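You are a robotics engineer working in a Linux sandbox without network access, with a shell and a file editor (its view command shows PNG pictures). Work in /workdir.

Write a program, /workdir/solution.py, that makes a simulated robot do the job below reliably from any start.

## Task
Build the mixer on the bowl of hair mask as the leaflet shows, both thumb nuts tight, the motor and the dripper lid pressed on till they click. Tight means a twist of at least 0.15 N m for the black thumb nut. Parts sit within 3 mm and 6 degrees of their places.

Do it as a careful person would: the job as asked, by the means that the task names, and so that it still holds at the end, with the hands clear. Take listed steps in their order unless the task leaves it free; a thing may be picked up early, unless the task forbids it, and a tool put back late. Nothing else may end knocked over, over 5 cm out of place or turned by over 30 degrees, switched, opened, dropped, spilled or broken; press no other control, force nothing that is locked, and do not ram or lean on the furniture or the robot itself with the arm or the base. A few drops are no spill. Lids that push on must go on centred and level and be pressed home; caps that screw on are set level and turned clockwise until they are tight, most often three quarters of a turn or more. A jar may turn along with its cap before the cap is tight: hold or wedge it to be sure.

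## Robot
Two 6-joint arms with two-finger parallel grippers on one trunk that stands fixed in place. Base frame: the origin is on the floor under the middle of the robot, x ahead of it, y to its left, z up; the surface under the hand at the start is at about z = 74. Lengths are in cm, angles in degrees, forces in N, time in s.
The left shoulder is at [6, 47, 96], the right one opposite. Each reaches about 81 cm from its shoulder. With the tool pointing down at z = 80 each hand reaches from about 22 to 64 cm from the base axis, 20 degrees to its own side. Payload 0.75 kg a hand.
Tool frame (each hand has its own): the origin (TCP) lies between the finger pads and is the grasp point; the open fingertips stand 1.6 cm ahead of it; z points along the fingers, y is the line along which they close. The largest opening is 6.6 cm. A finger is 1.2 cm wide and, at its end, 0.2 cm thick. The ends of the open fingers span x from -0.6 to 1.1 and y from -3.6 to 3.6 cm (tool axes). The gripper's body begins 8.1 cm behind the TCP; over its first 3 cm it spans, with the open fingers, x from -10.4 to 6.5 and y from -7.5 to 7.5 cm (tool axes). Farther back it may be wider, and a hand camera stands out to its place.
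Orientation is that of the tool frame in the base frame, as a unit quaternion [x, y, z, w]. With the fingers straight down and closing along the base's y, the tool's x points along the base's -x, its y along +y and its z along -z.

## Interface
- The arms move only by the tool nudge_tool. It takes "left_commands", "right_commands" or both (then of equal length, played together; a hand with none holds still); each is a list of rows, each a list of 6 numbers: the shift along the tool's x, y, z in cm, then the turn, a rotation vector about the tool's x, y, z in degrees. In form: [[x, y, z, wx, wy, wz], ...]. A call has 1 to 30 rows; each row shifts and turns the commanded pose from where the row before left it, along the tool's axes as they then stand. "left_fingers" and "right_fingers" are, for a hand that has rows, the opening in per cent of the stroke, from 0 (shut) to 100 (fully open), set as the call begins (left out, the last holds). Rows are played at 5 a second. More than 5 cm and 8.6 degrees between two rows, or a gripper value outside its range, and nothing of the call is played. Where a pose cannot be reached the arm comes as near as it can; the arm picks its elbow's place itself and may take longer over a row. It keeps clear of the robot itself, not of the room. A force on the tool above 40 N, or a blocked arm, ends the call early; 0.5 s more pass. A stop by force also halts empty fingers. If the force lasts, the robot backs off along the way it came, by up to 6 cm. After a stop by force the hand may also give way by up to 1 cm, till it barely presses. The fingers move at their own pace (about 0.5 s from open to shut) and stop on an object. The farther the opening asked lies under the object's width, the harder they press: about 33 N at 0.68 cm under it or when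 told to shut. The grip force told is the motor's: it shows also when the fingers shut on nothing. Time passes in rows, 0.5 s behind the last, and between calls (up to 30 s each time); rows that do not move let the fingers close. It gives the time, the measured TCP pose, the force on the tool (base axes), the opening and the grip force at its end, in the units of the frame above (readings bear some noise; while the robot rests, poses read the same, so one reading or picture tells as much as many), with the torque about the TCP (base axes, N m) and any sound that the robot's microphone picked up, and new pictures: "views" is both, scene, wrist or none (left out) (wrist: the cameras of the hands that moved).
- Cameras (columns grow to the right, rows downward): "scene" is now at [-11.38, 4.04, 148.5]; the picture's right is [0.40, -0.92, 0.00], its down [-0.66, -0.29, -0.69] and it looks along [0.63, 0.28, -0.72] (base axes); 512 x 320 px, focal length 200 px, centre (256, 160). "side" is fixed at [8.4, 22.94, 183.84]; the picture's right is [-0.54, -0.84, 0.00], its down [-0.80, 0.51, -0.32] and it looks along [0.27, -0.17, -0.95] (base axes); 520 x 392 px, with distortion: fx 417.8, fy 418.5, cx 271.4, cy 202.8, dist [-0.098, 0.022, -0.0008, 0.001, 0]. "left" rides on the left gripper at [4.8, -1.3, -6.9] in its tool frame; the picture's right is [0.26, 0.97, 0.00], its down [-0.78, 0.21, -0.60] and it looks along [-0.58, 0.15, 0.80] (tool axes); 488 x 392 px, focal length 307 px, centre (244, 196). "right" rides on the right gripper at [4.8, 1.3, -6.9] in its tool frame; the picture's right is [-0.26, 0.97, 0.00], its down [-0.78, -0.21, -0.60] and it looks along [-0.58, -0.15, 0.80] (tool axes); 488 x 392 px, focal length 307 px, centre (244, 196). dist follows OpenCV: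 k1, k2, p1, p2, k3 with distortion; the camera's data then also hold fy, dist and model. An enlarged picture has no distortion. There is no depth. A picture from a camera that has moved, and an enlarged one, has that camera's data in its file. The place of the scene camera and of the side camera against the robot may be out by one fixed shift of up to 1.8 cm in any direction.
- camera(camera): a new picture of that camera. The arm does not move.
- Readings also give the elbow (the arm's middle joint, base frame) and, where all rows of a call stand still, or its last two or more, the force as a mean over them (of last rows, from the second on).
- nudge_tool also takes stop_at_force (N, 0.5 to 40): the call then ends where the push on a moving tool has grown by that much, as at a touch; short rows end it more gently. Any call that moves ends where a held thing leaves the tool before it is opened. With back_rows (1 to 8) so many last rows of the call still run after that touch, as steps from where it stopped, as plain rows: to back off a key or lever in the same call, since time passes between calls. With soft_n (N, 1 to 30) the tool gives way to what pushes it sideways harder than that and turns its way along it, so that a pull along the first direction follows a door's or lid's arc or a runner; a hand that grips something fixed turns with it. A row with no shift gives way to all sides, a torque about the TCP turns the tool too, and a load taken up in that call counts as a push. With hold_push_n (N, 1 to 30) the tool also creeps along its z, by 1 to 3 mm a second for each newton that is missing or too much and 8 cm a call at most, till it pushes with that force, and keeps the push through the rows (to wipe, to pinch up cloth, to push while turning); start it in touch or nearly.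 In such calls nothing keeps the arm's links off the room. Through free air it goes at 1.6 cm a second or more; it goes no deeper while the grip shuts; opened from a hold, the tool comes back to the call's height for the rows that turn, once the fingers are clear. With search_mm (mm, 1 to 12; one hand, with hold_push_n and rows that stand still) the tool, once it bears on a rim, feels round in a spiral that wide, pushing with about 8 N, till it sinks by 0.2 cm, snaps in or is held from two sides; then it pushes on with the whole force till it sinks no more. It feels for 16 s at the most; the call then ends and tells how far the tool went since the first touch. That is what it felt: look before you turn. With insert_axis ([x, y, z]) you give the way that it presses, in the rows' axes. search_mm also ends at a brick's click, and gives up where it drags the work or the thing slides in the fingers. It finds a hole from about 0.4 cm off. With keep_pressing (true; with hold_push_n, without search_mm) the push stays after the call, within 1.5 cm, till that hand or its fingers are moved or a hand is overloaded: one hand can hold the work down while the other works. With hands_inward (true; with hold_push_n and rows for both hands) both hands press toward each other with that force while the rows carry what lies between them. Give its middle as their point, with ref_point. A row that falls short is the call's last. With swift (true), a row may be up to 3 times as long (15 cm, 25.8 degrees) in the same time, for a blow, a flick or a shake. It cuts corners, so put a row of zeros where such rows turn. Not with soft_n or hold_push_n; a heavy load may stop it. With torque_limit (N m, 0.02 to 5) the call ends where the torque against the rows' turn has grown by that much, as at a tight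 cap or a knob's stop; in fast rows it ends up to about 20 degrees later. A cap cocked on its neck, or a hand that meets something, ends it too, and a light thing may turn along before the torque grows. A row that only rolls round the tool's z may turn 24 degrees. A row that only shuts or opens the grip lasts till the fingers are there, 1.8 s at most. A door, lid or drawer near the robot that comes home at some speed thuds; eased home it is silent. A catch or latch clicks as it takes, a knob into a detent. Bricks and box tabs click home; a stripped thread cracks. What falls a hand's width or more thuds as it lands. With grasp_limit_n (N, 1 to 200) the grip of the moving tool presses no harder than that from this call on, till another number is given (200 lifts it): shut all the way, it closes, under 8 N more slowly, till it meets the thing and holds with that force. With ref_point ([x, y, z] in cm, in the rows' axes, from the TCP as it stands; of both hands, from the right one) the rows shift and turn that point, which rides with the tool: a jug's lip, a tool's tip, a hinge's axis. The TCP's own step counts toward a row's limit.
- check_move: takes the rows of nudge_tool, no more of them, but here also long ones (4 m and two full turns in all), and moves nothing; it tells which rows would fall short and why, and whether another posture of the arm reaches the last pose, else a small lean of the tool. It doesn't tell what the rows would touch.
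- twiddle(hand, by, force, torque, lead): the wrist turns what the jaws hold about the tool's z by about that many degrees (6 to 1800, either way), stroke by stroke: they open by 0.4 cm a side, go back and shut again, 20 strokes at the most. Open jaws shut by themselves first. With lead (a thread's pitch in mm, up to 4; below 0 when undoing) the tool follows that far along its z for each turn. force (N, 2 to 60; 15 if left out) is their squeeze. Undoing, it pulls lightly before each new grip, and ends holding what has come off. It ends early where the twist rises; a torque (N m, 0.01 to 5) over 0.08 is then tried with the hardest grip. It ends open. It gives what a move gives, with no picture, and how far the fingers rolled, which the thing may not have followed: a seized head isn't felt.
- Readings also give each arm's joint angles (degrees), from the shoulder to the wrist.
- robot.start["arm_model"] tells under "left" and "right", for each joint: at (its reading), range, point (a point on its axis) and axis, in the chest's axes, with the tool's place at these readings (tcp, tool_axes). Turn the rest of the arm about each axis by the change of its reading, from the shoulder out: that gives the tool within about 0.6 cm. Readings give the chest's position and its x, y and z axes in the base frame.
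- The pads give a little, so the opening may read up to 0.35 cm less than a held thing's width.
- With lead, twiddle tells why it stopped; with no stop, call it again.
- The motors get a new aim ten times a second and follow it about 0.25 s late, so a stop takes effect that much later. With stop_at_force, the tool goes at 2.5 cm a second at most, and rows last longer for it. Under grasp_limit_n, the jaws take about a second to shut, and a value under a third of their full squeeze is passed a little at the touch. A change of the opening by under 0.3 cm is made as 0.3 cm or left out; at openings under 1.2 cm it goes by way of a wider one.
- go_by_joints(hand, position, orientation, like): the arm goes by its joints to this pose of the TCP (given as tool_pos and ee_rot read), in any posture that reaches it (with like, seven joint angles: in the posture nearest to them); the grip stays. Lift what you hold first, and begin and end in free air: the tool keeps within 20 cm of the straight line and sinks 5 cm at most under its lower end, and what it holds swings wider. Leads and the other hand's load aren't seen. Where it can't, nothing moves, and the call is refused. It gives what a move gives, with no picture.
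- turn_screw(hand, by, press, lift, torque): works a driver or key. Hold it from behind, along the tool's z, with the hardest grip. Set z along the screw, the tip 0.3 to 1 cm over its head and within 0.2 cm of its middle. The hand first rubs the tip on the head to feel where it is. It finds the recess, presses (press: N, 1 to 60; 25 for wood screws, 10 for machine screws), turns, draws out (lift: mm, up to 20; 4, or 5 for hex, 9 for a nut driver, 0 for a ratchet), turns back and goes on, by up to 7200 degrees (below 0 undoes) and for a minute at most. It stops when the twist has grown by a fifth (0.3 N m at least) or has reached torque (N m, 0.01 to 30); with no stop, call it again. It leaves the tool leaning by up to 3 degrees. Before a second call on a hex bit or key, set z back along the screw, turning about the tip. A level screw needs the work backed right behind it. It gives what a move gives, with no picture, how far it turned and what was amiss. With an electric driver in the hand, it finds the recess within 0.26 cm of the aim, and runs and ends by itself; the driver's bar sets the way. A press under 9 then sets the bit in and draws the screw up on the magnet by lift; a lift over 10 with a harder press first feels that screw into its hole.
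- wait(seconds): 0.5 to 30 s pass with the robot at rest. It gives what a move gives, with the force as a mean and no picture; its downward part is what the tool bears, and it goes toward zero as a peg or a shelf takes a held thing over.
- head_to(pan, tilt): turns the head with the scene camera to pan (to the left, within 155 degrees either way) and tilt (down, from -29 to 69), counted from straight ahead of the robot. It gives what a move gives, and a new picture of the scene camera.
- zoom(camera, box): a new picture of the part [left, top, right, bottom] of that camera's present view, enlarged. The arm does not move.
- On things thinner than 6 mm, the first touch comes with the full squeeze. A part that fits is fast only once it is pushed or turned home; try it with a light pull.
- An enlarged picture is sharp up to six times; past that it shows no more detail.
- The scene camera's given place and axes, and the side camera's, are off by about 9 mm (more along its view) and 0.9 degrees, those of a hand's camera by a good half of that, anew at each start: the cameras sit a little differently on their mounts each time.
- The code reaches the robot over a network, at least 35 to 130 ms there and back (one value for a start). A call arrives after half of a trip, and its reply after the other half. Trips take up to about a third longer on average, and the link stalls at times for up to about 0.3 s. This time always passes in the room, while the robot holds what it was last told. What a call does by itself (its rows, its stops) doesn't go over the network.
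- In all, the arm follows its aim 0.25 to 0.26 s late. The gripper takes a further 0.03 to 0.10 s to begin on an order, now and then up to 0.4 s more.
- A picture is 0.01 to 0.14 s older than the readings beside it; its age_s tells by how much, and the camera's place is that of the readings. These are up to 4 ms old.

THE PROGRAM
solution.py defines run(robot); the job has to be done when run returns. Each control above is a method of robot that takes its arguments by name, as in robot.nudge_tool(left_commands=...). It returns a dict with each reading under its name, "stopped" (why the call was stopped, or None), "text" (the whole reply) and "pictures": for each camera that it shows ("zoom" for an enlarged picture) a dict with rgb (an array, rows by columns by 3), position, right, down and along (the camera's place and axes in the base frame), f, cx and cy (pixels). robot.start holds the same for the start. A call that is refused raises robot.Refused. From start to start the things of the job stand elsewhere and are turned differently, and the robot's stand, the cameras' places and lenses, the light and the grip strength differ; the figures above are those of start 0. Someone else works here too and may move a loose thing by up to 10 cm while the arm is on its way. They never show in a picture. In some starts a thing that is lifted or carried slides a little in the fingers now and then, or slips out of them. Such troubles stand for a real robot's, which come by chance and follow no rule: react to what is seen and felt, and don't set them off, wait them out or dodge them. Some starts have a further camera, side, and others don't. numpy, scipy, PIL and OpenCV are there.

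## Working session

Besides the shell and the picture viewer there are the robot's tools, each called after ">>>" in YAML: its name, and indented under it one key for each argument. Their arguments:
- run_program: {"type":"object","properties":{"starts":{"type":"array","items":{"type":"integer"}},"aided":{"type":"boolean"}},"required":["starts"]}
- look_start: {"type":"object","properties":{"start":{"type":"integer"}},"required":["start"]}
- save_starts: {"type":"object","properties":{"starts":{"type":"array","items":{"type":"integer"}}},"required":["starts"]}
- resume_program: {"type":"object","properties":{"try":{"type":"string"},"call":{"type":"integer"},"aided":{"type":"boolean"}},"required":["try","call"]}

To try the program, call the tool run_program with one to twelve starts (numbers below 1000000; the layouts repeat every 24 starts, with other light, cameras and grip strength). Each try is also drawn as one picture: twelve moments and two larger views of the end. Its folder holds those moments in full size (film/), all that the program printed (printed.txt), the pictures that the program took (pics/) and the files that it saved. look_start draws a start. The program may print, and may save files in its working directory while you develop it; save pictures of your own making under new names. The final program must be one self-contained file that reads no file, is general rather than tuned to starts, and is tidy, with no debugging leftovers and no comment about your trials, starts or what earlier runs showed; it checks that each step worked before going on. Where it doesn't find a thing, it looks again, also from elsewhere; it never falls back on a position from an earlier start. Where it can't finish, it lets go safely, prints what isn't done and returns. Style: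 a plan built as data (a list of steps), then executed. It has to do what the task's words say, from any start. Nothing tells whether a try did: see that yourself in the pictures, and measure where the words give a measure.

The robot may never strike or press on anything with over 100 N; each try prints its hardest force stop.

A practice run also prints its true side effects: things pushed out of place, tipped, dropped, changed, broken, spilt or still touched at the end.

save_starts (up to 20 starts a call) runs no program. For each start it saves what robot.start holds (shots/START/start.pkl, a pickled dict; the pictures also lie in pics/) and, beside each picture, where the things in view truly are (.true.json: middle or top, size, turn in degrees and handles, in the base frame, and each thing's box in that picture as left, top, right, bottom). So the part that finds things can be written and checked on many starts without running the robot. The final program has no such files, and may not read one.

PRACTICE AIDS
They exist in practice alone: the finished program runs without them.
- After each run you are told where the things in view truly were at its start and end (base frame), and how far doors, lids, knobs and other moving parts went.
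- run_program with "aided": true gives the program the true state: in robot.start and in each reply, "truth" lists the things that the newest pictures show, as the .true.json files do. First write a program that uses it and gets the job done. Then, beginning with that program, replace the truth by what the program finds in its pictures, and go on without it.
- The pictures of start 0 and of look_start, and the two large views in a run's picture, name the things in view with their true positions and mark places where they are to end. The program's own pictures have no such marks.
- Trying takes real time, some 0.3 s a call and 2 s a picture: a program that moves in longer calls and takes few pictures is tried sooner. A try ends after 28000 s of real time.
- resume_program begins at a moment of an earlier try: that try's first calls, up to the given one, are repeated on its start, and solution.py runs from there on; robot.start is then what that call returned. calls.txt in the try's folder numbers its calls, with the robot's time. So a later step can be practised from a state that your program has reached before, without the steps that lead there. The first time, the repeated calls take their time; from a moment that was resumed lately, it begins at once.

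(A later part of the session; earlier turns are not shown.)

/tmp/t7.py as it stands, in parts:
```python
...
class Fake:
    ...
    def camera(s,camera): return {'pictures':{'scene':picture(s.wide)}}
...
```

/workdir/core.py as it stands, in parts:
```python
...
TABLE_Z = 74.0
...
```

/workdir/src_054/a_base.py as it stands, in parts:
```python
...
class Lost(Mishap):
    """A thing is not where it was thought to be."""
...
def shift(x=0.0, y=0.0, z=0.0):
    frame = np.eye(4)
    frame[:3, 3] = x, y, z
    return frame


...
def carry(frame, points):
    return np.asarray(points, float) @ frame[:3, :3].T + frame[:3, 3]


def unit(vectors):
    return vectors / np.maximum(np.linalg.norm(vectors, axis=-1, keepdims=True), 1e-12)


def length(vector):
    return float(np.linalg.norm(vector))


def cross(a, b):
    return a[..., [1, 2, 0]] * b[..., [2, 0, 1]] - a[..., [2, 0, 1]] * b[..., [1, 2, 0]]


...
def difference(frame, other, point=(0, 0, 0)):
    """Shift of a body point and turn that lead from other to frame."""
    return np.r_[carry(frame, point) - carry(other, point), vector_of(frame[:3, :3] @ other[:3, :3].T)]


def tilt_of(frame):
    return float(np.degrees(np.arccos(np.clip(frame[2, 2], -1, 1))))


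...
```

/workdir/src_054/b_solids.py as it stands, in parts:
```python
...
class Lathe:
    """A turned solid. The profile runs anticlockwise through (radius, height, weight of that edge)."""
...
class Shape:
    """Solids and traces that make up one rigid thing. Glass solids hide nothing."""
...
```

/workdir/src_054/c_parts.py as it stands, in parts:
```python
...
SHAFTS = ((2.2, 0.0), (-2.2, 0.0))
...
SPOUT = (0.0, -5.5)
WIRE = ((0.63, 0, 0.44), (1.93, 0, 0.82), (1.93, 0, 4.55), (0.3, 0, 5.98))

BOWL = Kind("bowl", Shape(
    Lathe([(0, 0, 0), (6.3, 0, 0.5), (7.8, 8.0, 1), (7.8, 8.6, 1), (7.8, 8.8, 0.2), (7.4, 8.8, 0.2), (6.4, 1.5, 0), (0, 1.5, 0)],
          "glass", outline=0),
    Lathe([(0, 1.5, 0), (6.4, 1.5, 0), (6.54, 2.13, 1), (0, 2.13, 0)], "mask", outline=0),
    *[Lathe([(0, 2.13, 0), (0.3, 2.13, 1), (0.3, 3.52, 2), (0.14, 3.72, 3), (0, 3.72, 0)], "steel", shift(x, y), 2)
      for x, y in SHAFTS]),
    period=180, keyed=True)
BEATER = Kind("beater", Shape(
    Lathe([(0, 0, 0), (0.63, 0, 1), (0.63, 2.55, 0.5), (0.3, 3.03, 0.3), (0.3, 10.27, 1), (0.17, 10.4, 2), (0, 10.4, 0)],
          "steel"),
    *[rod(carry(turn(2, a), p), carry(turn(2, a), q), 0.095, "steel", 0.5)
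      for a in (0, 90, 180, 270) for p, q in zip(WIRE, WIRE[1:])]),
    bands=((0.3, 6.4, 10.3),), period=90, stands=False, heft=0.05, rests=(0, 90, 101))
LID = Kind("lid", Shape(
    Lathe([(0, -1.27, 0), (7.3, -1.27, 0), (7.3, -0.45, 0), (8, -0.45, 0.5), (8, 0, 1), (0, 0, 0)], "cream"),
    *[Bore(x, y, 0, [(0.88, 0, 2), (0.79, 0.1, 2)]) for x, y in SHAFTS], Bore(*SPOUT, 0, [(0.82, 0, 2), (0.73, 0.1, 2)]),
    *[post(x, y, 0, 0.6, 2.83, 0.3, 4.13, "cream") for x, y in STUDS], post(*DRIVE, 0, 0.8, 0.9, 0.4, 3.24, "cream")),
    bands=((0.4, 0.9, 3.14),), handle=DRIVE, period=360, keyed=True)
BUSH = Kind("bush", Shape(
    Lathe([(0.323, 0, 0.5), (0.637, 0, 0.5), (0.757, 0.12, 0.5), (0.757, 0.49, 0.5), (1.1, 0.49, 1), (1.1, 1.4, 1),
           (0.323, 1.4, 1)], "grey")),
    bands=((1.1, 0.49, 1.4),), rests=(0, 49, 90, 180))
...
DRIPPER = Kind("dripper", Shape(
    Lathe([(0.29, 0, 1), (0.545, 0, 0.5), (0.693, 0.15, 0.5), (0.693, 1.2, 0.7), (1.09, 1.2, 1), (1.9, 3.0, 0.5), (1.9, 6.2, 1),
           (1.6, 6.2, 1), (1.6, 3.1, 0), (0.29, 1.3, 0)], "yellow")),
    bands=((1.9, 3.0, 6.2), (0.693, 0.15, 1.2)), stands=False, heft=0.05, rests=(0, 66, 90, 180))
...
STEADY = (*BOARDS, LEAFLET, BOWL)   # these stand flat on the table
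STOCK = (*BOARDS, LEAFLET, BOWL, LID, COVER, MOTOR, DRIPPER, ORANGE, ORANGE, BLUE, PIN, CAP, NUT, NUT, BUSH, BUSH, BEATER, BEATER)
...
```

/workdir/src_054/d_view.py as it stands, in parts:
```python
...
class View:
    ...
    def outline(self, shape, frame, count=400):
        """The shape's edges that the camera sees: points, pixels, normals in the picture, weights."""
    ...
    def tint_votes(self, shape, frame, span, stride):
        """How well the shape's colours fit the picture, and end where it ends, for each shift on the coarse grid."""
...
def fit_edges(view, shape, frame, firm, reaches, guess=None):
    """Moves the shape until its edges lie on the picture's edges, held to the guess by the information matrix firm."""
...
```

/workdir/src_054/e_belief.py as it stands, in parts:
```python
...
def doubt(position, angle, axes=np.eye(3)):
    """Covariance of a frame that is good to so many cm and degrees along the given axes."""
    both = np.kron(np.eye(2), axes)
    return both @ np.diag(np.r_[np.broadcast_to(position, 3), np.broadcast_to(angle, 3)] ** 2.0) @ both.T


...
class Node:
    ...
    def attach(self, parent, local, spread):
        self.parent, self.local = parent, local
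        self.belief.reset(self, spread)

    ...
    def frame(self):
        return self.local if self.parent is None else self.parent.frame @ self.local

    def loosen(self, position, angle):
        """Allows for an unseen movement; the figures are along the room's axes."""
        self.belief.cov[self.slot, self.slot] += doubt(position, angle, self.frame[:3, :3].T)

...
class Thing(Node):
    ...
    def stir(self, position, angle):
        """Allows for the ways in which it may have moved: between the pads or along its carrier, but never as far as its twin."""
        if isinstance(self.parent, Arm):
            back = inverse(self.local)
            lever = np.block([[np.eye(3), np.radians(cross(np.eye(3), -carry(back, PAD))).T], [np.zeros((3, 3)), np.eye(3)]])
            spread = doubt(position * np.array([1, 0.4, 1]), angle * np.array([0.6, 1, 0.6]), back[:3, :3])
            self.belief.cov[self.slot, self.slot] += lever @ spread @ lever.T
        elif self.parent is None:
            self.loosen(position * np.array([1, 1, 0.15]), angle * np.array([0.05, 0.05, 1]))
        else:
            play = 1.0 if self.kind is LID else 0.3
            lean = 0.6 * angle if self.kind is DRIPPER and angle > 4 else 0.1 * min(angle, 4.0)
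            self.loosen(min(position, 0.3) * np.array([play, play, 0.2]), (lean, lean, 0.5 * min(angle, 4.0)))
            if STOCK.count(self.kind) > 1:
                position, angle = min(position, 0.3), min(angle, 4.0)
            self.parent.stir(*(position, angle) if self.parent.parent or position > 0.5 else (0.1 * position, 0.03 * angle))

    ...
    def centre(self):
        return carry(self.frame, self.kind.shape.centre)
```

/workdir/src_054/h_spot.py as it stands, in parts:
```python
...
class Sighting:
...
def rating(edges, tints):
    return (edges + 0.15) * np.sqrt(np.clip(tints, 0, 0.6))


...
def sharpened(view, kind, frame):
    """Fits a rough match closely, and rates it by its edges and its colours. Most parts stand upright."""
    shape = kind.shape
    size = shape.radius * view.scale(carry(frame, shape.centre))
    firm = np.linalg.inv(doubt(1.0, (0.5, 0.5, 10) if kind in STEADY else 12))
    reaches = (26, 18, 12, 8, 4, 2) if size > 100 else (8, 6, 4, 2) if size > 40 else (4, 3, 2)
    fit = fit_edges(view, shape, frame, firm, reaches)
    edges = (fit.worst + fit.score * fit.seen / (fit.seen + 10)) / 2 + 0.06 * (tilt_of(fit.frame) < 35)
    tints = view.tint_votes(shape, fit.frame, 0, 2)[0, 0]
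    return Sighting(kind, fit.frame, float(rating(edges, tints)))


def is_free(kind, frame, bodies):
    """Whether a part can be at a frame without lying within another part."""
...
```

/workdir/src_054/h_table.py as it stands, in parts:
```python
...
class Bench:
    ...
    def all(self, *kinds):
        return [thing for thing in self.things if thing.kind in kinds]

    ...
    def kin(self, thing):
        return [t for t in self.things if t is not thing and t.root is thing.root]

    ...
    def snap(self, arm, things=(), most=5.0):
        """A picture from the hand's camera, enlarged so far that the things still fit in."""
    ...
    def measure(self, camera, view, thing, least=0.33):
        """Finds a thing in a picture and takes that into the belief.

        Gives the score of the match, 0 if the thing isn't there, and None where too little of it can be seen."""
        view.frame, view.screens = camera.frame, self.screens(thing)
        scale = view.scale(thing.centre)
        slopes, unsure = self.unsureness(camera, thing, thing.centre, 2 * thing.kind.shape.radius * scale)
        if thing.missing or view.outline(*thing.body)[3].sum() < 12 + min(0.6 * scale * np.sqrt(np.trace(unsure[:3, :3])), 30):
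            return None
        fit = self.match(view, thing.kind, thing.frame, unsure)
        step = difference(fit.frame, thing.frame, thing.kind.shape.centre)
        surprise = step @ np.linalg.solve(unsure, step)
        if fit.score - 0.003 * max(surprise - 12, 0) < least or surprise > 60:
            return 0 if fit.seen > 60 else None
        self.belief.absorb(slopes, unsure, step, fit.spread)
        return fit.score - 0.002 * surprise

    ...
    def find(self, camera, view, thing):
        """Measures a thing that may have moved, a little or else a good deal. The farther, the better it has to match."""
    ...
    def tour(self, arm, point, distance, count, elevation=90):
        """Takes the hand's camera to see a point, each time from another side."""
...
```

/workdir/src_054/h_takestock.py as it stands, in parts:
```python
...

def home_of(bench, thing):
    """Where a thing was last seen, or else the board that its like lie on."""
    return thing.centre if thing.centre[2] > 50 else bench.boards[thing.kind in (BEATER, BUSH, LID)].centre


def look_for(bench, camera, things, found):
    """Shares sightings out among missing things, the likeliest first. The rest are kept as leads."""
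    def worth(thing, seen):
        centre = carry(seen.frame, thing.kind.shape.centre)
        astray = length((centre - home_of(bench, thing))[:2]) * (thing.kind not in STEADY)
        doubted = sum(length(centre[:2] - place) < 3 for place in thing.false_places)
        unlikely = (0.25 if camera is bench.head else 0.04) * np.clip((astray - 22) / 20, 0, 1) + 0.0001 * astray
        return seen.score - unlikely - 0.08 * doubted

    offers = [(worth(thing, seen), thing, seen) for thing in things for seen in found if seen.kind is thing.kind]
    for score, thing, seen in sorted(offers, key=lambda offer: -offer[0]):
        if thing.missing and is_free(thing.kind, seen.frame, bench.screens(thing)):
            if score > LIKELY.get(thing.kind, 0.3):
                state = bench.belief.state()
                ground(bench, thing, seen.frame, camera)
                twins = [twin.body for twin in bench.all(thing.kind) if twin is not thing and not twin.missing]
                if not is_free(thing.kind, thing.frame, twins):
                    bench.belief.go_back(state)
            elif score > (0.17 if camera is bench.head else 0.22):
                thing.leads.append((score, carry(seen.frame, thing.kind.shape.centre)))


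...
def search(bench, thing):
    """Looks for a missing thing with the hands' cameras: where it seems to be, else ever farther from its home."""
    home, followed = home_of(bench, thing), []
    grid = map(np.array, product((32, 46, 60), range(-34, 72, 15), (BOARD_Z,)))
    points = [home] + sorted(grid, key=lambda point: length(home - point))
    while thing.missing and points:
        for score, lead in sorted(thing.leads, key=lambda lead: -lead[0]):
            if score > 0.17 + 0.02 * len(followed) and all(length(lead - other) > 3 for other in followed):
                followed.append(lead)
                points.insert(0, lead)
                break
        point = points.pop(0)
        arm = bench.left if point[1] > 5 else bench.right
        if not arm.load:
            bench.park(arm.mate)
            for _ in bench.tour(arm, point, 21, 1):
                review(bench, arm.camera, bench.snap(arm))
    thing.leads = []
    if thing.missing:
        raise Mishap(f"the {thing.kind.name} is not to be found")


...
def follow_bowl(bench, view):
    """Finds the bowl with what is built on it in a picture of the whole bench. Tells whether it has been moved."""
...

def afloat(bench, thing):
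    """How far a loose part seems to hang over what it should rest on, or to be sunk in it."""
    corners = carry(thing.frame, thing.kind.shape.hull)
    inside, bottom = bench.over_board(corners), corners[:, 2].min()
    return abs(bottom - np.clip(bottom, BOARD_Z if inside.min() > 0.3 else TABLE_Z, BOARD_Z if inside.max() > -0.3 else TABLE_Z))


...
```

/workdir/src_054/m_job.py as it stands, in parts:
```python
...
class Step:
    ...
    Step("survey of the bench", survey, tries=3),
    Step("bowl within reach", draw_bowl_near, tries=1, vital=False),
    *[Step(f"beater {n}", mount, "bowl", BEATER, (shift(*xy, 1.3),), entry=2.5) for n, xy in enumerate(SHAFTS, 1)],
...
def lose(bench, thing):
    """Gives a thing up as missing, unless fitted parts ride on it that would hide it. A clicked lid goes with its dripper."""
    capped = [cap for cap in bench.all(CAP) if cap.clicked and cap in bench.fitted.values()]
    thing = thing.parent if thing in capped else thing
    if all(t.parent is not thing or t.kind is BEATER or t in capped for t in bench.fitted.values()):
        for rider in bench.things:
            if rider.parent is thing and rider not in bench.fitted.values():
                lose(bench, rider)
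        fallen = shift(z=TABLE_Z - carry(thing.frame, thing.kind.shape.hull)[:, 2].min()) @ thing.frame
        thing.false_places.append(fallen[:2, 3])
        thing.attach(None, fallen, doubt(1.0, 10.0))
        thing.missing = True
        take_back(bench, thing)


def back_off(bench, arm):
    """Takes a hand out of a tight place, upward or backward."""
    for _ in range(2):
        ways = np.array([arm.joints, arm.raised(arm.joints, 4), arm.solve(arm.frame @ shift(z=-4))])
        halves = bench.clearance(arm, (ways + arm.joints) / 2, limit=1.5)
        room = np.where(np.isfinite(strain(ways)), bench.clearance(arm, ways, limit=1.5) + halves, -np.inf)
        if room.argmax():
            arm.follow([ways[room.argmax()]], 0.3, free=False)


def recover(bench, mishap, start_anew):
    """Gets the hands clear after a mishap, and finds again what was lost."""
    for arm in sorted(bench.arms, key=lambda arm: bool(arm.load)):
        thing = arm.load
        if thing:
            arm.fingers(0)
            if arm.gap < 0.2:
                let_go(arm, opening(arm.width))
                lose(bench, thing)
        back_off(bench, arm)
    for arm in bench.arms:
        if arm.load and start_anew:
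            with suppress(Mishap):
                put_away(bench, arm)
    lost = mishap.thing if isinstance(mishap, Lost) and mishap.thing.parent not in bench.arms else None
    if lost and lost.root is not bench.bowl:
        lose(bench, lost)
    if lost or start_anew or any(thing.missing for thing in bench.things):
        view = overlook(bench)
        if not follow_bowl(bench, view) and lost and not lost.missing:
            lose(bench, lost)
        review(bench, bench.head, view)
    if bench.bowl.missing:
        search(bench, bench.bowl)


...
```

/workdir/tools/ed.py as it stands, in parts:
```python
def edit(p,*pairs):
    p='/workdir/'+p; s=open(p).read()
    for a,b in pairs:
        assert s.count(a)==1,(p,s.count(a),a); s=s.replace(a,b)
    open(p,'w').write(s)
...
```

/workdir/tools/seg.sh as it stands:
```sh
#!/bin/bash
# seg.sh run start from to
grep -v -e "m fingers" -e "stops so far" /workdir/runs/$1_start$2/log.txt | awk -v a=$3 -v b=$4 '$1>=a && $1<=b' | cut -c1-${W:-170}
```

```bash
cd /workdir && cat src/j_hands.py; sed -n 95,269p src/f_arm.py
```

```text
# ---------------------------------------------------------------- taking, passing and setting down

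MEETING_POINTS = ((32, -6, 102), (36, -12, 100), (28, 0, 106), (36, -4, 110))


def unspun(thing, like):
    """The thing's frame, turned about its own axis to lie like another frame, unless its turn matters."""
    return thing.frame if thing.kind.keyed else thing.frame @ turn(2, yaw_of(inverse(thing.frame) @ like))


def close_on(arm, thing, width):
    arm.fingers(0)
    if not width - 0.55 < arm.gap < width + 0.12:
        withdraw(arm, opening(width))
        thing.loosen(0.5, 8)
        raise Mishap(f"the fingers did not get the {thing.kind.name}")
    take_on(arm, thing, width)


def take_on(arm, thing, width, centred=True):
    """Notes that a thing rides with the hand from now on. The pads centre a round stretch."""
    local = inverse(arm.frame) @ thing.frame
    handle = carry(local, (*thing.kind.handle, 0))
    between = handle + local[:3, 2] * ((PAD - handle) @ local[:3, 2])
    thing.attach(arm, shift(0, -between[1] * centred) @ local, np.zeros((6, 6)))
    arm.load, arm.width = thing, width
    thing.stir(0.12, 3.0)


def check_load(bench, arm):
    """Makes sure that the hand still has its part, and finds how it lies there."""
    thing = arm.load
    if arm.gap < 0.2:
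        let_go(arm, STROKE)
        raise Lost(thing)
    if not any(bench.look(arm, part) for part in [thing, *bench.kin(thing)]):
        raise Mishap(f"the {thing.kind.name} can't be made out in the hand")


def let_go(arm, gap=None, parent=None):
    """Opens the fingers; the thing stays where it is."""
    thing, frame = arm.load, arm.load.frame
    arm.fingers(opening(arm.width) if gap is None else gap)
    arm.load = None
    thing.attach(parent, frame if parent is None else inverse(parent.frame) @ frame, doubt(0.15, 3.0))


def reach_for(bench, arm, thing, hold, width):
    """Brings the open fingers round a thing."""
    planned = thing.frame

    def goal(back=0.0):
        return unspun(thing, planned) @ inverse(hold) @ shift(z=-back)

    bench.park(arm.mate)
    bench.travel(arm, arm.solve(goal(BACK)), opening(width))
    if not bench.look(arm, thing):
        raise Lost(thing)
    postures = arm.solve(np.array([goal(1.8), goal()]))
    moved = length(difference(thing.frame, planned, thing.kind.shape.centre)[:3])
    if moved > 1.5 or np.isinf(strain(postures)).any() or bench.clearance(arm, postures, without=[thing]).min() < 0:
        raise Mishap(f"the {thing.kind.name} lies otherwise than it seemed")
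    arm.glide(goal(1.8))
    arm.settle(goal(1.5), within=0.08)
    arm.glide(goal(), 0.3, free=False)


def withdraw(arm, gap):
    arm.fingers(gap)
    arm.glide(arm.frame @ shift(z=-BACK), 0.4, free=False)


def pick(bench, arm, thing, hold, width, lift):
    thing.failed_grips.append(thing.frame @ inverse(hold))
    reach_for(bench, arm, thing, hold, width)
    close_on(arm, thing, width)
    thing.failed_grips.pop()
    arm.glide(shift(z=lift) @ arm.frame, 0.4, free=False)
    check_load(bench, arm)


def stage(bench, arm, frame):
    """Sets the held part down."""
    thing = arm.load
    bench.park(arm.mate)
    bench.travel(arm, arm.solve(shift(z=LIFT) @ frame @ inverse(thing.local)))
    check_load(bench, arm)
    tool = frame @ inverse(thing.local)
    arm.settle(shift(z=0.7) @ tool, within=0.1)
    arm.glide(shift(z=-0.15) @ tool, 0.2, free=False)
    let_go(arm)
    thing.attach(None, frame, doubt((0.3, 0.3, 0.05), (1.0, 1.0, 5.0)))
    arm.glide(arm.frame @ shift(z=-BACK), free=False)


def put_down(bench, arm):
    """Lays a part on a free place, if possible in a way in which it rests, and takes it as missing."""
    thing, kind = arm.load, arm.load.kind
    bench.look(arm, thing)
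    rests = np.concatenate([frames[::1 + len(frames) // 12] for frames in resting_frames(kind)[not kind.stands:]])
    rests = rests[:, None] @ SPINS[:1 if kind.keyed else None]
    bottom = min(carry(frame, shape.hull)[:, 2].min() for shape, frame in (thing.body, arm.body))
    hanging = SPINS[:, None] @ shift(*-thing.centre[:2], 0.4 - bottom) @ thing.frame
    frames = np.concatenate([rests.reshape(-1, 1, 4, 4), hanging])
    extra = np.r_[np.degrees(np.arccos(np.clip(rests[..., 2, 2], -1, 1))).ravel() / 60, np.full(len(hanging), 20)]
    radius = 0.7 * kind.shape.radius
    spots = free_spots(bench, thing, Kind("room", Shape(rod((0, 0, 0), UP, radius, None))), 6)
    holds, widths = thing.local @ inverse(frames), np.full(len(frames), arm.width)
    costs = [reach_costs(bench, arm, thing, holds, widths, spot, LIFT)[:, 0] + extra + rank / 2
             for rank, spot in enumerate(spots)]
    if not spots or np.isinf(np.min(costs)):
        raise Mishap(f"there is no place to lay the {kind.name} down")
    spot, way = cheapest(costs)
    tool = spots[spot] @ frames[way, 0] @ inverse(thing.local)
    bench.park(arm.mate)
    bench.travel(arm, arm.solve(shift(z=LIFT) @ tool))
    planned = carry(tool @ thing.local, kind.shape.hull)[:, 2].min()
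    bench.look(arm, thing)
    arm.glide(shift(z=max(planned - carry(tool @ thing.local, kind.shape.hull)[:, 2].min(), 0)) @ tool, 0.2, free=False)
    let_go(arm)
    thing.missing = True
    arm.glide(arm.frame @ shift(z=-BACK), free=False)


def lift_nearer(bench, thing, arm, hold, width):
    """Takes a part with a rough grip, and lays it on a free place."""
    thing.failed_grips.append(thing.frame @ inverse(hold))
    reach_for(bench, arm, thing, hold, width)
    arm.fingers(0)
    if arm.gap > 0.1:
        take_on(arm, thing, width, False)
        thing.stir(0.3, 8.0)
        arm.glide(shift(z=LIFT) @ arm.frame, 0.4, free=False)
        put_down(bench, arm)
    else:
        withdraw(arm, opening(width))
        thing.missing = True
    search(bench, thing)


def meeting(bench, giver, options):
    """Postures in which the two hands can meet, for the first of the taker's holds that allows it."""
    taker, thing = giver.mate, giver.load
    turns = np.array([turn(2, heading) @ turn(1, 180 - tilt) @ turn(2, roll) for tilt in (15, 40, 65, 90, 115)
                      for heading in giver.mirror * np.arange(30, 151, 30) for roll in range(0, 360, 30)])
    tools = np.concatenate([shift(*(point - carry(frame @ thing.local, thing.kind.shape.centre))) @ frame[None]
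                            for point in MEETING_POINTS for frame in turns])
    for hold, width in options:
        others = tools @ thing.local @ inverse(hold)
        mine = giver.solve(np.array([tools, tools @ shift(z=-5)]))
        theirs = taker.solve(np.array([others, others @ shift(z=-5)]))
        facing = np.maximum(0.5 - taker.mirror * others[:, 1, 2], 0) + np.maximum(0.5 - giver.mirror * tools[:, 1, 2], 0)
        cost = strain(mine).max(0) + strain(theirs).max(0) + 3 * facing
        cost += (np.abs(mine[0] - mine[1]).max(1) / 25) ** 2 + (np.abs(theirs[0] - theirs[1]).max(1) / 25) ** 2
        for k in np.argsort(cost)[:30]:
            balls = np.vstack(spread_balls(np.array([tools[k], others[k] @ shift(z=-5)]), hand_balls(STROKE)))
            if cost[k] < 4 and room_for(balls, bench.bodies(), 3.0) > 2.5:
                return mine[0, k], hold, width
    raise Mishap(f"the hands find no way to pass the {thing.kind.name}")


def hand_over(bench, giver, options):
    taker, thing = giver.mate, giver.load
    joints, hold, width = meeting(bench, giver, options)
    bench.travel(giver, joints)
    planned = thing.frame

    def goal(back=0.0):
        return unspun(thing, planned) @ inverse(hold) @ shift(z=-back)

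    bench.travel(taker, taker.solve(goal(5)), width + AJAR)
    check_load(bench, giver)
    for back in (2.5, 1.2):
        bench.measure(taker.camera, bench.snap(taker, [thing]), thing)
        taker.glide(goal(back))
    taker.settle(goal(1.2), within=0.06)
    taker.glide(goal(), 0.3, free=False)
    close_on(taker, thing, width)
    giver.load = None
    giver.fingers(giver.width + AJAR)
    giver.glide(giver.frame @ shift(z=-5), 0.3, free=False)
    check_load(bench, taker)
    bench.park(giver)


    def tool_at(self, joints):
        return self.links(joints)[-1]

    def solve(self, tools):
        return postures(self.mirror, self.foot @ inverse(self.parent.local) @ tools) - self.errors

    @property
    def frame(self):
        return self.tool_at(self.joints)

    @property
    def body(self):
        return hand_shape(round(self.gap, 1)), self.frame

    def hinges(self, joints):
        """The axes of the joints, and a point on each."""
        links = np.array(self.links(joints)[:6])
        sense = np.where([1, 0, 0, 1, 0, 1], self.mirror, 1)
        return links[np.arange(6), :3, [2, 1, 1, 0, 1, 0]] * sense[:, None], links[:, :3, 3]

    def own_motion(self, pivot):
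        axes, points = self.hinges(self.joints)
        return np.vstack([np.radians(cross(axes, pivot - points)).T, axes.T])

    def limb_balls(self, joints):
        """Balls along the upper arm and the forearm."""
        _, shoulder, elbow, wrist = (frame[..., None, :3, 3] for frame in self.links(joints)[:4])
        share = np.linspace(0, 1, 7)[:, None]
        middles = np.concatenate([shoulder + share * (elbow - shoulder), elbow + share * (wrist - elbow)], -2)
        return np.concatenate([middles, np.full(middles.shape[:-1] + (1,), 4.5)], -1)

    def raised(self, joints, height):
        """The posture with the tool so much higher, drawn in as far as the reach asks."""
        tool = shift(z=height) @ self.tool_at(joints)
        wrist = carry(tool, (0, 0, -20)) - self.foot[:3, 3]
        spare = np.sqrt(max(REACH ** 2 - wrist[2] ** 2, 1)) / length(wrist[:2])
        return self.solve(shift(*wrist[:2] * min(spare - 1, 0)) @ tool) if height else joints

    # how it moves

    def call(self, control, **arguments):
        reply = getattr(self.robot, control)(**arguments)
        self.heard += "".join(line for line in reply["text"].splitlines() if line.startswith("heard"))
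        self.note(reply)
        self.mate.note(reply)
        return reply

    def lead(self, joints, way=0.0):
        """The aim that brings the arm to rest in a posture, against its weight and the friction of joints that turn some way."""
        axes, points = self.hinges(joints)
        masses = np.array([points[2], points[4], carry(self.tool_at(joints), (0, 0, -10))])
        sag = (SAG * cross(axes, masses[:, None] - points)[..., 2]).sum(0)
        return joints + self.droop + sag + way * (FRICTION + BINDING * np.abs(sag))

    def rows(self, aims, pace):
        """Rows that lead the commanded pose through the aims, joint by joint in step."""
        corners = np.vstack([self.aim, aims])
        fine = np.vstack([np.linspace(a, b, 20, endpoint=False) for a, b in zip(corners, corners[1:])] + [corners[-1]])
        tools = linkage(self.mirror, fine)[-1]
        steps = inverse(tools[:-1]) @ tools[1:]
        effort = np.maximum.reduce([np.linalg.norm(steps[:, :3, 3], axis=1) / 3.5,
                                    np.linalg.norm(vector_of(steps[:, :3, :3]), axis=1) / 6.5,
                                    np.abs(np.diff(fine, axis=0)).max(1) / 12]) / pace
        done = np.r_[0, np.cumsum(effort + 1e-9)]
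        share = np.linspace(0, 1, int(np.ceil(1.25 * done[-1])) + 1)[1:]
        marks = (share - 0.25 * np.sin(2 * np.pi * share) / (2 * np.pi)) * done[-1]
        stops = np.array([np.interp(marks, done, column) for column in fine.T]).T
        tools = linkage(self.mirror, np.vstack([self.aim, stops]))[-1]
        steps = inverse(tools[:-1]) @ tools[1:]
        return np.c_[steps[:, :3, 3], vector_of(steps[:, :3, :3])].tolist()

    def play(self, rows, gap=None, **options):
        """Sends rows. Returns why they were cut short, if they were."""
        if gap is not None:
            options[self.side + "_fingers"] = float(np.clip(100 * gap / STROKE, 0, 100))
        for first in range(0, len(rows), 30):
            self.call("nudge_tool", **{self.side + "_commands": rows[first:first + 30]}, **options)
            if self.reply["stopped"]:
                return self.reply["stopped"]
        return None

    def send(self, aims, pace=1.0, rest=0, **options):
        stopped = self.play(self.rows(aims, pace) + [STILL] * rest, **options)
        self.aim = self.joints if stopped else np.array(aims[-1])
        self.adrift = self.adrift or bool(stopped)
        return stopped

    def follow(self, path, pace=1.0, rest=1, free=True, **options):
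        """Goes through postures, with each joint's aim set ahead. In free air it learns what droop is left."""
        start = at = self.joints
        aims, way = [np.clip(self.aim, self.lead(at, -1.0), self.lead(at, 1.0))], np.zeros(6)
        for joints in path:
            moving = np.abs(joints - at) > 0.04
            way = np.where(moving, np.sign(joints - at), way)
            if len(aims) == 1:
                aims.append(np.where(moving, self.lead(at, 0.8 * way), aims[0]))
            aims.append(np.where(moving, self.lead(joints, way), aims[-1]))
            at = np.where(moving, joints, at)
        stopped = self.send(aims[1:], pace, rest, **options)
        if not stopped and np.abs(at - self.joints).max() > 8:
            self.adrift, stopped = True, "fell short"
        if free and not stopped:
            miss = np.clip(at - self.joints, -0.6, 0.6)
            self.droop += np.where(np.abs(self.joints - start) > 0.1, 0.3, 0.25) * np.abs(way) * miss
        return stopped

    def line(self, goal):
        """Postures along the straight way from where the tool is to a goal frame."""
        start = self.frame
        way = difference(goal, start)
        count = int(max(length(way[:3]), length(way[3:]) / 5)) + 1
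        return self.solve(np.array([nudged(start, way * k / count) for k in range(1, count + 1)]))

    def glide(self, goal, pace=0.5, **options):
        return self.follow(self.line(goal), pace, **options)

    def settle(self, goal, point=(0, 0, 0), within=0.05, tries=3):
        """Corrects the pose until a point of the tool is over its place."""
        droop = self.droop.copy()
        for attempt in range(tries):
            miss = difference(goal, self.frame, point)
            if length(miss[:2]) < within and abs(miss[2]) < 3 * within and length(miss[3:]) < 16 * within:
                break
            self.glide(goal)
            if length(difference(goal, self.frame, point)[:3]) > (1.2 if attempt else 2.0):
                self.droop = droop
                self.relax()
                raise Mishap(f"the {self.side} hand is held up")

    def press(self, goal, way, force, point):
        """Aims at a goal, and so far beyond it that a blocked tool pushes along way with the force (N)."""
        joints = self.solve(goal)
        onward = self.solve(shift(*way) @ goal) - joints
        torque = np.degrees(self.own_motion(carry(self.frame, point))[:3].T) @ way * force / 100
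        aim = self.lead(joints, np.sign(onward) * (np.abs(onward) > 0.1)) + np.degrees(torque / STIFFNESS)
        return self.send([aim], 0.25, 1)

    def roll(self, degrees, step=24.0, **options):
        """Turns the hand about its own axis, clockwise for positive degrees."""
        count = int(np.ceil(abs(degrees) / step))
        stopped = self.play([[0, 0, 0, 0, 0, degrees / count]] * count, **options)
        self.aim = self.joints if stopped else self.aim + np.r_[0, 0, 0, 0, 0, self.mirror * degrees]
        self.adrift = self.adrift or bool(stopped)
        return stopped

    @property
    def rolled(self):
        return self.mirror * self.joints[5]

    def relax(self):
        return self.send([self.lead(self.joints)], 0.5)

    def anchor(self):
        """After a stop the commanded pose is not known exactly: sets it anew. For free air only."""
        if self.adrift:
            tool = linkage(self.mirror, self.joints)[-1]
            self.aim, self.adrift = self.joints, False
            with suppress(self.robot.Refused):
                self.call("go_by_joints", hand=self.side, like=np.insert(self.joints, 2, 0).tolist(),
                          position=tool[:3, 3].tolist(), orientation=Rotation.from_matrix(tool[:3, :3]).as_quat().tolist())

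    @property
    def push(self):
        """The upward force on the tool."""
        return self.reply[self.side + "_force"][2]

    @property
    def twist(self):
        """The torque against a clockwise turn of a hand that points down."""
        return self.reply[self.side + "_ft_torque"][2]

    def fingers(self, gap, **options):
        return self.play([STILL] * 3, gap, **options)
```

```bash
cd /workdir && python3 - <<'E'
import sys; sys.path.insert(0,'tools')
from ed import *
edit('src/h_spot.py',
("""    edges = (fit.worst + fit.score * fit.seen / (fit.seen + 10)) / 2 + 0.06 * (tilt_of(fit.frame) < 35)
    tints = view.tint_votes(shape, fit.frame, 0, 2)[0, 0]
    return Sighting(kind, fit.frame, float(rating(edges, tints)))
""","""    edges = (fit.worst + fit.score * fit.seen / (fit.seen + 10)) / 2
    if kind is BEATER:   # any straight edge is much like its shaft
        edges = min(edges, 2 * fit.worst)
    tints = view.tint_votes(shape, fit.frame, 0, 2)[0, 0]
    return Sighting(kind, fit.frame, float(rating(edges + 0.06 * (tilt_of(fit.frame) < 35), tints)))
"""))
edit('src/h_takestock.py',
('''def home_of(bench, thing):
    """Where a thing was last seen, or else the board that its like lie on."""
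    return thing.centre if thing.centre[2] > 50 else bench.boards[thing.kind in (BEATER, BUSH, LID)].centre
''','''def homes_of(bench, thing):
    """Where a thing was last seen, if ever, and the board that its like lie on."""
    return np.array([thing.centre] * int(thing.centre[2] > 50) + [bench.boards[thing.kind in (BEATER, BUSH, LID)].centre])


def seen_twice(bench, camera, thing):
    """Whether a thing lies where its twin does, or on the same line of sight."""
    eye = camera.frame[:3, 3]
    return any(not is_free(thing.kind, thing.frame, [twin.body])
               or length(cross(unit(thing.centre - eye), twin.centre - eye)) < 0.3 * thing.kind.shape.radius
               for twin in bench.all(thing.kind) if twin is not thing and not twin.missing)
'''),
("astray = length((centre - home_of(bench, thing))[:2]) * (thing.kind not in STEADY)",
 "astray = np.linalg.norm((centre - homes_of(bench, thing))[:, :2], axis=1).min() * (thing.kind not in STEADY)"),
("""                twins = [twin.body for twin in bench.all(thing.kind) if twin is not thing and not twin.missing]
                if not is_free(thing.kind, thing.frame, twins):
""","""                if seen_twice(bench, camera, thing):
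"""),
("home, followed = home_of(bench, thing), []","home, followed = homes_of(bench, thing)[0], []"),
('''def afloat(bench, thing):''','''def find_pins(bench, step):
    """The bowl's turn shows only in its two small pins: looks for them all round, from above."""
    bowl, arm = bench.bowl, bench.left
    for _ in bench.tour(arm, bowl.centre, 23, 3):
        bowl.loosen(0, (0, 0, 60))
        view = bench.snap(arm, [bowl], 2.0)
        if bench.find(arm.camera, view, bowl):
            view.frame = arm.camera.frame
            if fit_edges(view, Shape(*PINS), bowl.frame, np.linalg.inv(doubt(0.05, 0.3)), (3, 2)).score > 0.2:
                return
    raise Lost(bowl)


def afloat(bench, thing):'''))
edit('src/c_parts.py',
("""          "glass", outline=0),
    Lathe([(0, 1.5, 0), (6.4, 1.5, 0), (6.54, 2.13, 1), (0, 2.13, 0)], "mask", outline=0),
    *[Lathe([(0, 2.13, 0), (0.3, 2.13, 1), (0.3, 3.52, 2), (0.14, 3.72, 3), (0, 3.72, 0)], "steel", shift(x, y), 2)
      for x, y in SHAFTS]),
""","""          "glass", outline=0),
    Lathe([(0, 1.5, 0), (6.4, 1.5, 0), (6.54, 2.13, 1), (0, 2.13, 0)], "mask", outline=0), *PINS),
"""),
("""(0.3, 0, 5.98))
""","""(0.3, 0, 5.98))
PINS = [Lathe([(0, 2.13, 0), (0.3, 2.13, 1), (0.3, 3.52, 2), (0.14, 3.72, 3), (0, 3.72, 0)], "steel", shift(x, y), 2)
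        for x, y in SHAFTS]
"""))
edit('src/h_table.py',
("""        if thing.missing or view.outline(*thing.body)[3].sum() < 12 + min(0.6 * scale * np.sqrt(np.trace(unsure[:3, :3])), 30):
            return None
""","""        enough = 12 + min(0.6 * scale * np.sqrt(np.trace(unsure[:3, :3])), 30)
        if thing.missing or view.outline(*thing.body)[3].sum() < enough:
            return None
"""),
("if fit.score - 0.003 * max(surprise - 12, 0) < least or surprise > 60:","if fit.score - 0.003 * max(surprise - 12, 0) < least or surprise > 60 or fit.seen < 0.9 * enough:"))
edit('src/e_belief.py',
('''"""Allows for the ways in which it may have moved: between the pads or along its carrier, but never as far as its twin."""''',
 '''"""Allows for the ways in which it may have moved: between the pads, or along with its carrier.

        Parts that are small or have a twin tell too little to show that the whole mixer has moved far."""'''),
("if STOCK.count(self.kind) > 1:","if STOCK.count(self.kind) > 1 or self.kind is DRIPPER:"))
edit('src/m_job.py',
("""    Step("bowl within reach", draw""","""    Step("pins in the bowl", find_pins, tries=3),
    Step("bowl within reach", draw"""),
("""        fallen = shift(z=TABLE_Z - carry(thing.frame, thing.kind.shape.hull)[:, 2].min()) @ thing.frame
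        thing.false_places.append(fallen[:2, 3])
        thing.attach(None, fallen, doubt(1.0, 10.0))
""","""        fall = 0.0 if thing.root is bench.bowl else carry(thing.frame, thing.kind.shape.hull)[:, 2].min() - TABLE_Z
        thing.false_places.append(thing.centre[:2])
        thing.attach(None, shift(z=-fall) @ thing.frame, doubt(1.0, 10.0))
"""),
('''def back_off(bench, arm):''','''def reseat(bench):
    """Takes the mixer's parts that seem well off their seats to be on them after all. Tells whether there were any."""
    astray = [part for part in bench.kin(bench.bowl)
              if length(difference(part.local, part.seat)[:3]) > 0.8 or tilt_of(part.local) > 7]
    for part in astray:
        part.attach(part.parent, part.seat, doubt(0.1, 2.0))
    return bool(astray)


def back_off(bench, arm):'''),
("if not follow_bowl(bench, view) and lost and not lost.missing:","if not follow_bowl(bench, view) and lost and not lost.missing and not reseat(bench):"))
E
python3 tools/build.py && python3 tools/lint.py; W=175 tools/seg.sh 054 98 765 822 | grep -v -e "m [lr] board" -e "spot" -e "m [lr] thumb" -e "m [lr] beater" -e "m [lr] lid" -e "m [lr] bowl"| head -70
```

```text
unused run
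local unused survey step
local unused find_pins step
local unused draw_bowl_near step
undefined set()
lines 2869 {120: 73, 130: 0, 140: 0, 145: 0, 150: 0}
 765   m l cover score 0.64 seen 257 step [-0.13  0.13 -0.07  0.15 -0.05  0.01] chi 7 true [-0.61  0.1  -0.02] tilt 0.2/0
 765  travel left [-20. -15. 100.   0.  85.  90.] short -0.5
 766  travel right [ 24.  42.  60.  -4.  93. -67.] short -0.4
 769  travel right [ 27.  10. 112.  -9.  46. -29.] short -0.1
 771   m r motor score 0.76 seen 196 step [ 0.   -0.01  0.05  0.   -0.   -0.  ] chi 0 true [-0.31  0.03  0.08] tilt 89.4/89
 771   m r motor score 0.78 seen 241 step [-0.1  -0.03 -0.01  0.06 -0.13 -0.01] chi 2 true [-0.32  0.05 -0.05] tilt 89.3/89
 771   m FAIL r motor score 0.23 seen 247 step [ 0.3   1.01 -1.05 -9.32  5.37 -1.  ] chi 4 true [-0.78 -1.33  2.19] tilt 35.0/89
 771   m FAIL r motor score 0.29 seen 196 step [  0.53   1.32  -2.83 -19.2   13.69   9.49] chi 24 true [-0.78 -1.33  2.19] tilt 35.0/89
 771   m FAIL r motor score 0.21 seen 224 step [-0.4  -0.38  0.02 -5.97  4.87  0.9 ] chi 1 true [-1.24 -1.5   1.9 ] tilt 162.5/89
 771   m FAIL r motor score 0.22 seen 240 step [ -0.95  -0.4   -0.31 -13.04   1.29  12.39] chi 18 true [-1.24 -1.5   1.9 ] tilt 162.5/89
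 771   m FAIL r motor score 0.10 seen 203 step [ 0.06  0.02 -0.41  1.02 -3.17  1.54] chi 1 true [-1.03 -0.6   2.22] tilt 11.9/89
 771   m FAIL r motor score 0.16 seen 222 step [-0.43 -0.11  0.37 -0.83  1.38 -5.22] chi 3 true [-1.03 -0.6   2.22] tilt 11.9/89
 771   m FAIL r motor score 0.03 seen 220 step [-0.14  0.25  0.47  2.71 -0.86  0.59] chi 3 true [-0.28  0.76  2.25] tilt 13.8/89
 771   m FAIL r motor score 0.15 seen 246 step [-0.01 -0.14 -0.23 -3.33  2.6  -0.55] chi 2 true [-0.28  0.76  2.25] tilt 13.8/89
 771   m FAIL r motor score 0.23 seen 155 step [ 0.72  1.16 -1.01 17.86 -3.13  6.71] chi 11 true [-0.62 -0.71  1.88] tilt 174.2/89
 771   m FAIL r motor score 0.24 seen 244 step [ -0.6   -0.28  -1.6  -17.66  12.14   5.93] chi 28 true [-0.62 -0.71  1.88] tilt 174.2/89
 771   m FAIL r motor score 0.05 seen 193 step [-0.01 -0.07 -0.18  0.37 -5.12  1.45] chi 1 true [ 0.62 -1.65 -0.3 ] tilt 97.7/89
 771   m FAIL r motor score 0.05 seen 237 step [ 0.11 -0.05  0.07  0.22  0.44 -2.37] chi 1 true [ 0.62 -1.65 -0.3 ] tilt 97.7/89
 771   m r motor score 0.76 seen 196 step [ 0.   -0.01  0.05  0.   -0.   -0.  ] chi 0 true [-0.31  0.03  0.08] tilt 89.4/89
 771   m r motor score 0.78 seen 241 step [-0.1  -0.03 -0.01  0.06 -0.13 -0.01] chi 2 true [-0.32  0.05 -0.05] tilt 89.3/89
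 771 IDENT motor [ 49.38 -27.85  76.95] tilt 89 true [-0.32  0.05 -0.05] 89
 771 PICK right motor pitch 90 w 4.4 at [ 49.38 -27.85  76.95]
 771  travel right [ 25.  33.  90.  -4.  54. -25.] short -0.2
 773   m r motor score 0.77 seen 187 step [-0.01 -0.02  0.11  0.03  0.11 -0.02] chi 2 true [-0.29  0.05 -0.02] tilt 89.3/89
 777   settle [ 0.03  0.13 -0.01  0.21 -0.09  0.  ]
 779   fingers right 0 -> 4.29 32.5
 781   m r motor score 0.65 seen 183 step [-0.02 -0.02  0.06 -0.03  0.02  0.04] chi 0 true [-0.37  0.05  0.1 ] tilt 89.8/90
 781 PASS right [0, 0, 15, 0, 0, 0, 0, 0]
 781  travel right [ 44.  13.  74.  31.  67. -53.] short 0.4
 782  travel left [  47.   13.   73.   39.   55. -144.] short 0.3
 785   m r motor score 0.58 seen 183 step [ 0.   -0.02  0.    0.04 -0.06  0.07] chi 0 true [-0.62 -0.02  0.02] tilt 50.6/51
 786   m l motor score 0.57 seen 188 step [ 0.1   0.14  0.03 -0.29  0.17 -0.2 ] chi 4 true [-0.6   0.    0.02] tilt 50.8/51
 788   m FAIL l motor score 0.05 seen 180 step [ 0.04  0.12  0.02 -0.19 -0.03 -0.02] chi 6 true [-0.57  0.06  0.02] tilt 51.5/45
 791 MISHAP motor: the left hand is held up
 792    ! nudge_tool stopped in row 4 (left hand): the held thing left the tool; the commanded pose is now the measured one []
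 794   fingers right 0 -> 4.27 32.1
 795 STEP motor
 795 PASS right [0, 0, 15, 0, 0, 0, 0, 0]
 795  travel right [ 44.  13.  74.  31.  66. -53.] short -0.2
 797  travel left [  46.   14.   76.   43.   53. -149.] short 0.3
 799   m FAIL r motor score 0.16 seen 183 step [-0.04 -0.03  0.06  2.07 -1.99  1.77] chi 23 true [-0.5   0.41  0.1 ] tilt 53.3/13
 799   m FAIL r motor score 0.22 seen 150 step [ 0.01 -0.45  0.43 12.06 -1.7   0.93] chi 12 true [-0.5   0.41  0.1 ] tilt 53.3/13
 799   m FAIL r motor score 0.31 seen 126 step [-0.29 -0.98  0.61 23.43  6.24 -5.  ] chi 7 true [-0.5   0.41  0.1 ] tilt 53.3/13
 799   m r motor score 0.73 seen 136 step [-0.01 -0.45 -0.06 40.76 -0.28 -1.28] chi 2 true [-0.54 -0.82 -0.9 ] tilt 12.6/13
 800   m FAIL l motor score 0.11 seen 222 step [-0.12 -0.12 -0.09 -0.01  0.34 -0.62] chi 7 true [-0.54 -0.82 -0.8 ] tilt 12.6/13
 802   m FAIL l motor score 0.04 seen 70 step [ 0.1   0.13  0.05 -0.   -0.95  1.83] chi 5 true [-0.57 -0.52 -0.68] tilt 13.7/12
 803    ! nudge_tool  ['left hand out of reach, approached as far as the arm can: row 3 (row 3: the arm would meet the other arm; short by 0.6 cm and 1.0 degrees)']
 805 MISHAP motor: the left hand is held up
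 808   fingers right 0 -> 4.27 32.4
 808 STEP motor
 808  travel left [-20. -15. 100.   0.  85. -90.] short -0.2
 809  travel right [ 58.  48.  46. -19.  40.  24.] short -0.2
 810 FIT right motor pitch 50
 815 MISHAP motor: the right hand is held up
 816   fingers right 0 -> 4.27 32.3
 818 PUT AWAY right
 818 PUT DOWN right
 819   m FAIL r motor score 0.15 seen 149 step [ 0.04 -0.04  0.12 -0.52 -2.12  2.9 ] chi 9 true [-0.92 -0.27 -0.72] tilt 9.6/16
 819   m r motor score 0.58 seen 180 step [  0.29   0.29   0.73  17.28 -19.12   1.24] chi 52 true [-0.61  0.01 -0.49] tilt 16.5/16
 819  travel right [62. 40. 78. -2. 39.  3.] short 0.1
 821   m r motor score 0.30 seen 210 step [ 0.1   0.17 -0.03  1.62 -1.16  0.43] chi 9 true [-0.52 -0.11 -0.46] tilt 0.3/2
 821   m r motor score 0.58 seen 187 step [ 0.07  0.13  0.48 -0.07 -0.15  0.25] chi 3 true [-0.52 -0.12  0.03] tilt 1.6/2
```

```bash
cd /workdir && for a in "109 733 790" "97 737 775"; do set -- $a; echo == $1; W=165 tools/seg.sh 054 $1 $2 $3 | grep -v -e "m [lr] board" -e "spot" -e "m [lr] thumb" -e "m [lr] beater" -e "m [lr] lid" -e "m [lr] bowl" -e "m [lr] cover" | awk '/IDENT/{s=1} s||/PASS|FIT/{s=1;print}' | head -24; done; grep -h -B6 "hand is held up" runs/053*/log.txt | grep -v "m fingers" | cut -c1-160 | head -30
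```

```text
== 109
 733 PASS right [0, 0, 15, 15, -15, -15, -15, 30]
 733  travel right [ 39.   5. 100.  65.  51.  94.] short -0.1
 735  travel left [47. 16. 73. 41. 57. 29.] short 0.4
 737   m r motor score 0.66 seen 158 step [-0.01 -0.    0.    1.14  0.25 -0.28] chi 2 true [0.56 1.06 0.11] tilt 53.9/54
 738   m l motor score 0.53 seen 153 step [ 0.1   0.16  0.13 -0.56  0.42  1.29] chi 19 true [0.62 1.16 0.2 ] tilt 54.3/54
 740   m FAIL l motor score 0.03 seen 166 step [ 0.01 -0.03 -0.02  0.01  0.01 -0.07] chi 0 true [0.59 1.24 0.18] tilt 54.8/43
 743 MISHAP motor: the left hand is held up
 744    ! nudge_tool stopped in row 4 (left hand): the held thing left the tool; the commanded pose is now the measured one []
 746   fingers right 0 -> 4.27 31.6
 747 STEP motor
 747 PASS right [0, 0, 15, 15, -15, -15, 30, 30]
 747  travel right [ 39.   5. 100.  66.  51.  94.] short -0.2
 749  travel left [47. 17. 75. 43. 55. 28.] short 0.5
 751   m FAIL r motor score 0.03 seen 158 step [ 0.05  0.01 -0.01  0.8   0.66 -0.91] chi 7 true [0.61 1.39 0.33] tilt 56.1/16
 751   m FAIL r motor score 0.10 seen 160 step [ 0.01 -0.08  0.   -2.34  2.74 -4.55] chi 5 true [0.61 1.39 0.33] tilt 56.1/16
 751   m FAIL r motor score 0.25 seen 189 step [-0.06 -0.24 -0.72 33.34 -0.5  -0.07] chi 9 true [0.61 1.39 0.33] tilt 56.1/16
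 751   m r motor score 0.56 seen 168 step [ 0.01 -0.27 -0.09 40.28  0.52 -0.89] chi 2 true [ 0.61  0.31 -0.64] tilt 15.8/16
 752   m FAIL l motor score 0.16 seen 212 step [ 0.09 -0.05 -0.08  0.31 -0.07  0.15] chi 6 true [ 0.61  0.31 -0.64] tilt 15.8/16
 754   m FAIL l motor score 0.18 seen 133 step [-0.03  0.11  0.16  0.32 -3.04  7.82] chi 3 true [ 0.61  0.51 -0.46] tilt 19.2/1
 757 MISHAP motor: the left hand is held up
 759   fingers right 0 -> 4.27 31.5
 759 STEP motor
 759 PASS right [30, 30, 15, -15, -30, 30, -30, 45]
 759  travel right [ 42.  26.  54.  36.  92. 137.] short 0.4
== 97
 738 PASS right [0, 0, 15, 15, -15, -15, 0, 0]
 738  travel right [55.  6. 84.  2. 51. -7.] short 0.3
 739  travel left [38. 35. 50. 64. 86.  8.] short 0.1
 741   m r motor score 0.57 seen 190 step [ 0.01  0.   -0.    0.97 -0.47 -0.07] chi 1 true [0.13 0.5  0.04] tilt 64.6/65
 742   m l motor score 0.64 seen 178 step [0.02 0.11 0.11 0.11 0.28 0.55] chi 3 true [0.13 0.53 0.06] tilt 64.6/65
 744   m l motor score 0.63 seen 188 step [-0.01  0.02 -0.02  0.73 -0.65  0.13] chi 29 true [0.12 0.53 0.09] tilt 64.5/64
 747 MISHAP motor: the left hand is held up
 750   fingers right 0 -> 4.28 30.4
 750 STEP motor
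 750 PASS right [0, 0, 15, 15, -15, -15, 0, 0]
 750  travel right [55.  6. 84.  2. 51. -7.] short -0.5
 752  travel left [38. 36. 45. 61. 88. 12.] short -0.1
 754   m r motor score 0.54 seen 182 step [-0.01 -0.02  0.01  3.31 -1.6  -0.33] chi 14 true [0.18 0.55 0.06] tilt 59.7/60
 755   m l motor score 0.62 seen 188 step [-0.01 -0.01 -0.    0.49  0.9   1.03] chi 2 true [0.17 0.55 0.06] tilt 59.7/60
 757   m l motor score 0.58 seen 192 step [-0.04 -0.06  0.   -0.12  0.13  0.11] chi 7 true [0.11 0.54 0.07] tilt 59.6/60
 760   settle [-0.   -0.05 -0.02  0.24  0.09  0.07]
 762   fingers left 0 -> 4.3 31.2
 763   fingers right 5.1000000000000005 -> 5.08 0.1
 765   m l motor score 0.62 seen 209 step [-0.02  0.02  0.02 -0.07 -0.03  0.04] chi 0 true [0.12 0.5  0.11] tilt 59.2/59
 765  travel right [ -5. -15. 100.   0.  85.  -7.] short -0.1
 766  travel left [39. 22. 80. -1. 79.  2.] short -0.0
 767 FIT left motor pitch 0
 770   settle [-0.03  0.03 -0.09  0.3   0.29  0.01]
 771   m l motor score 0.66 seen 209 step [-0.01  0.    0.01  0.03 -0.01 -0.  ] chi 0 true [0.06 0.45 0.18] tilt 0.2/1
```

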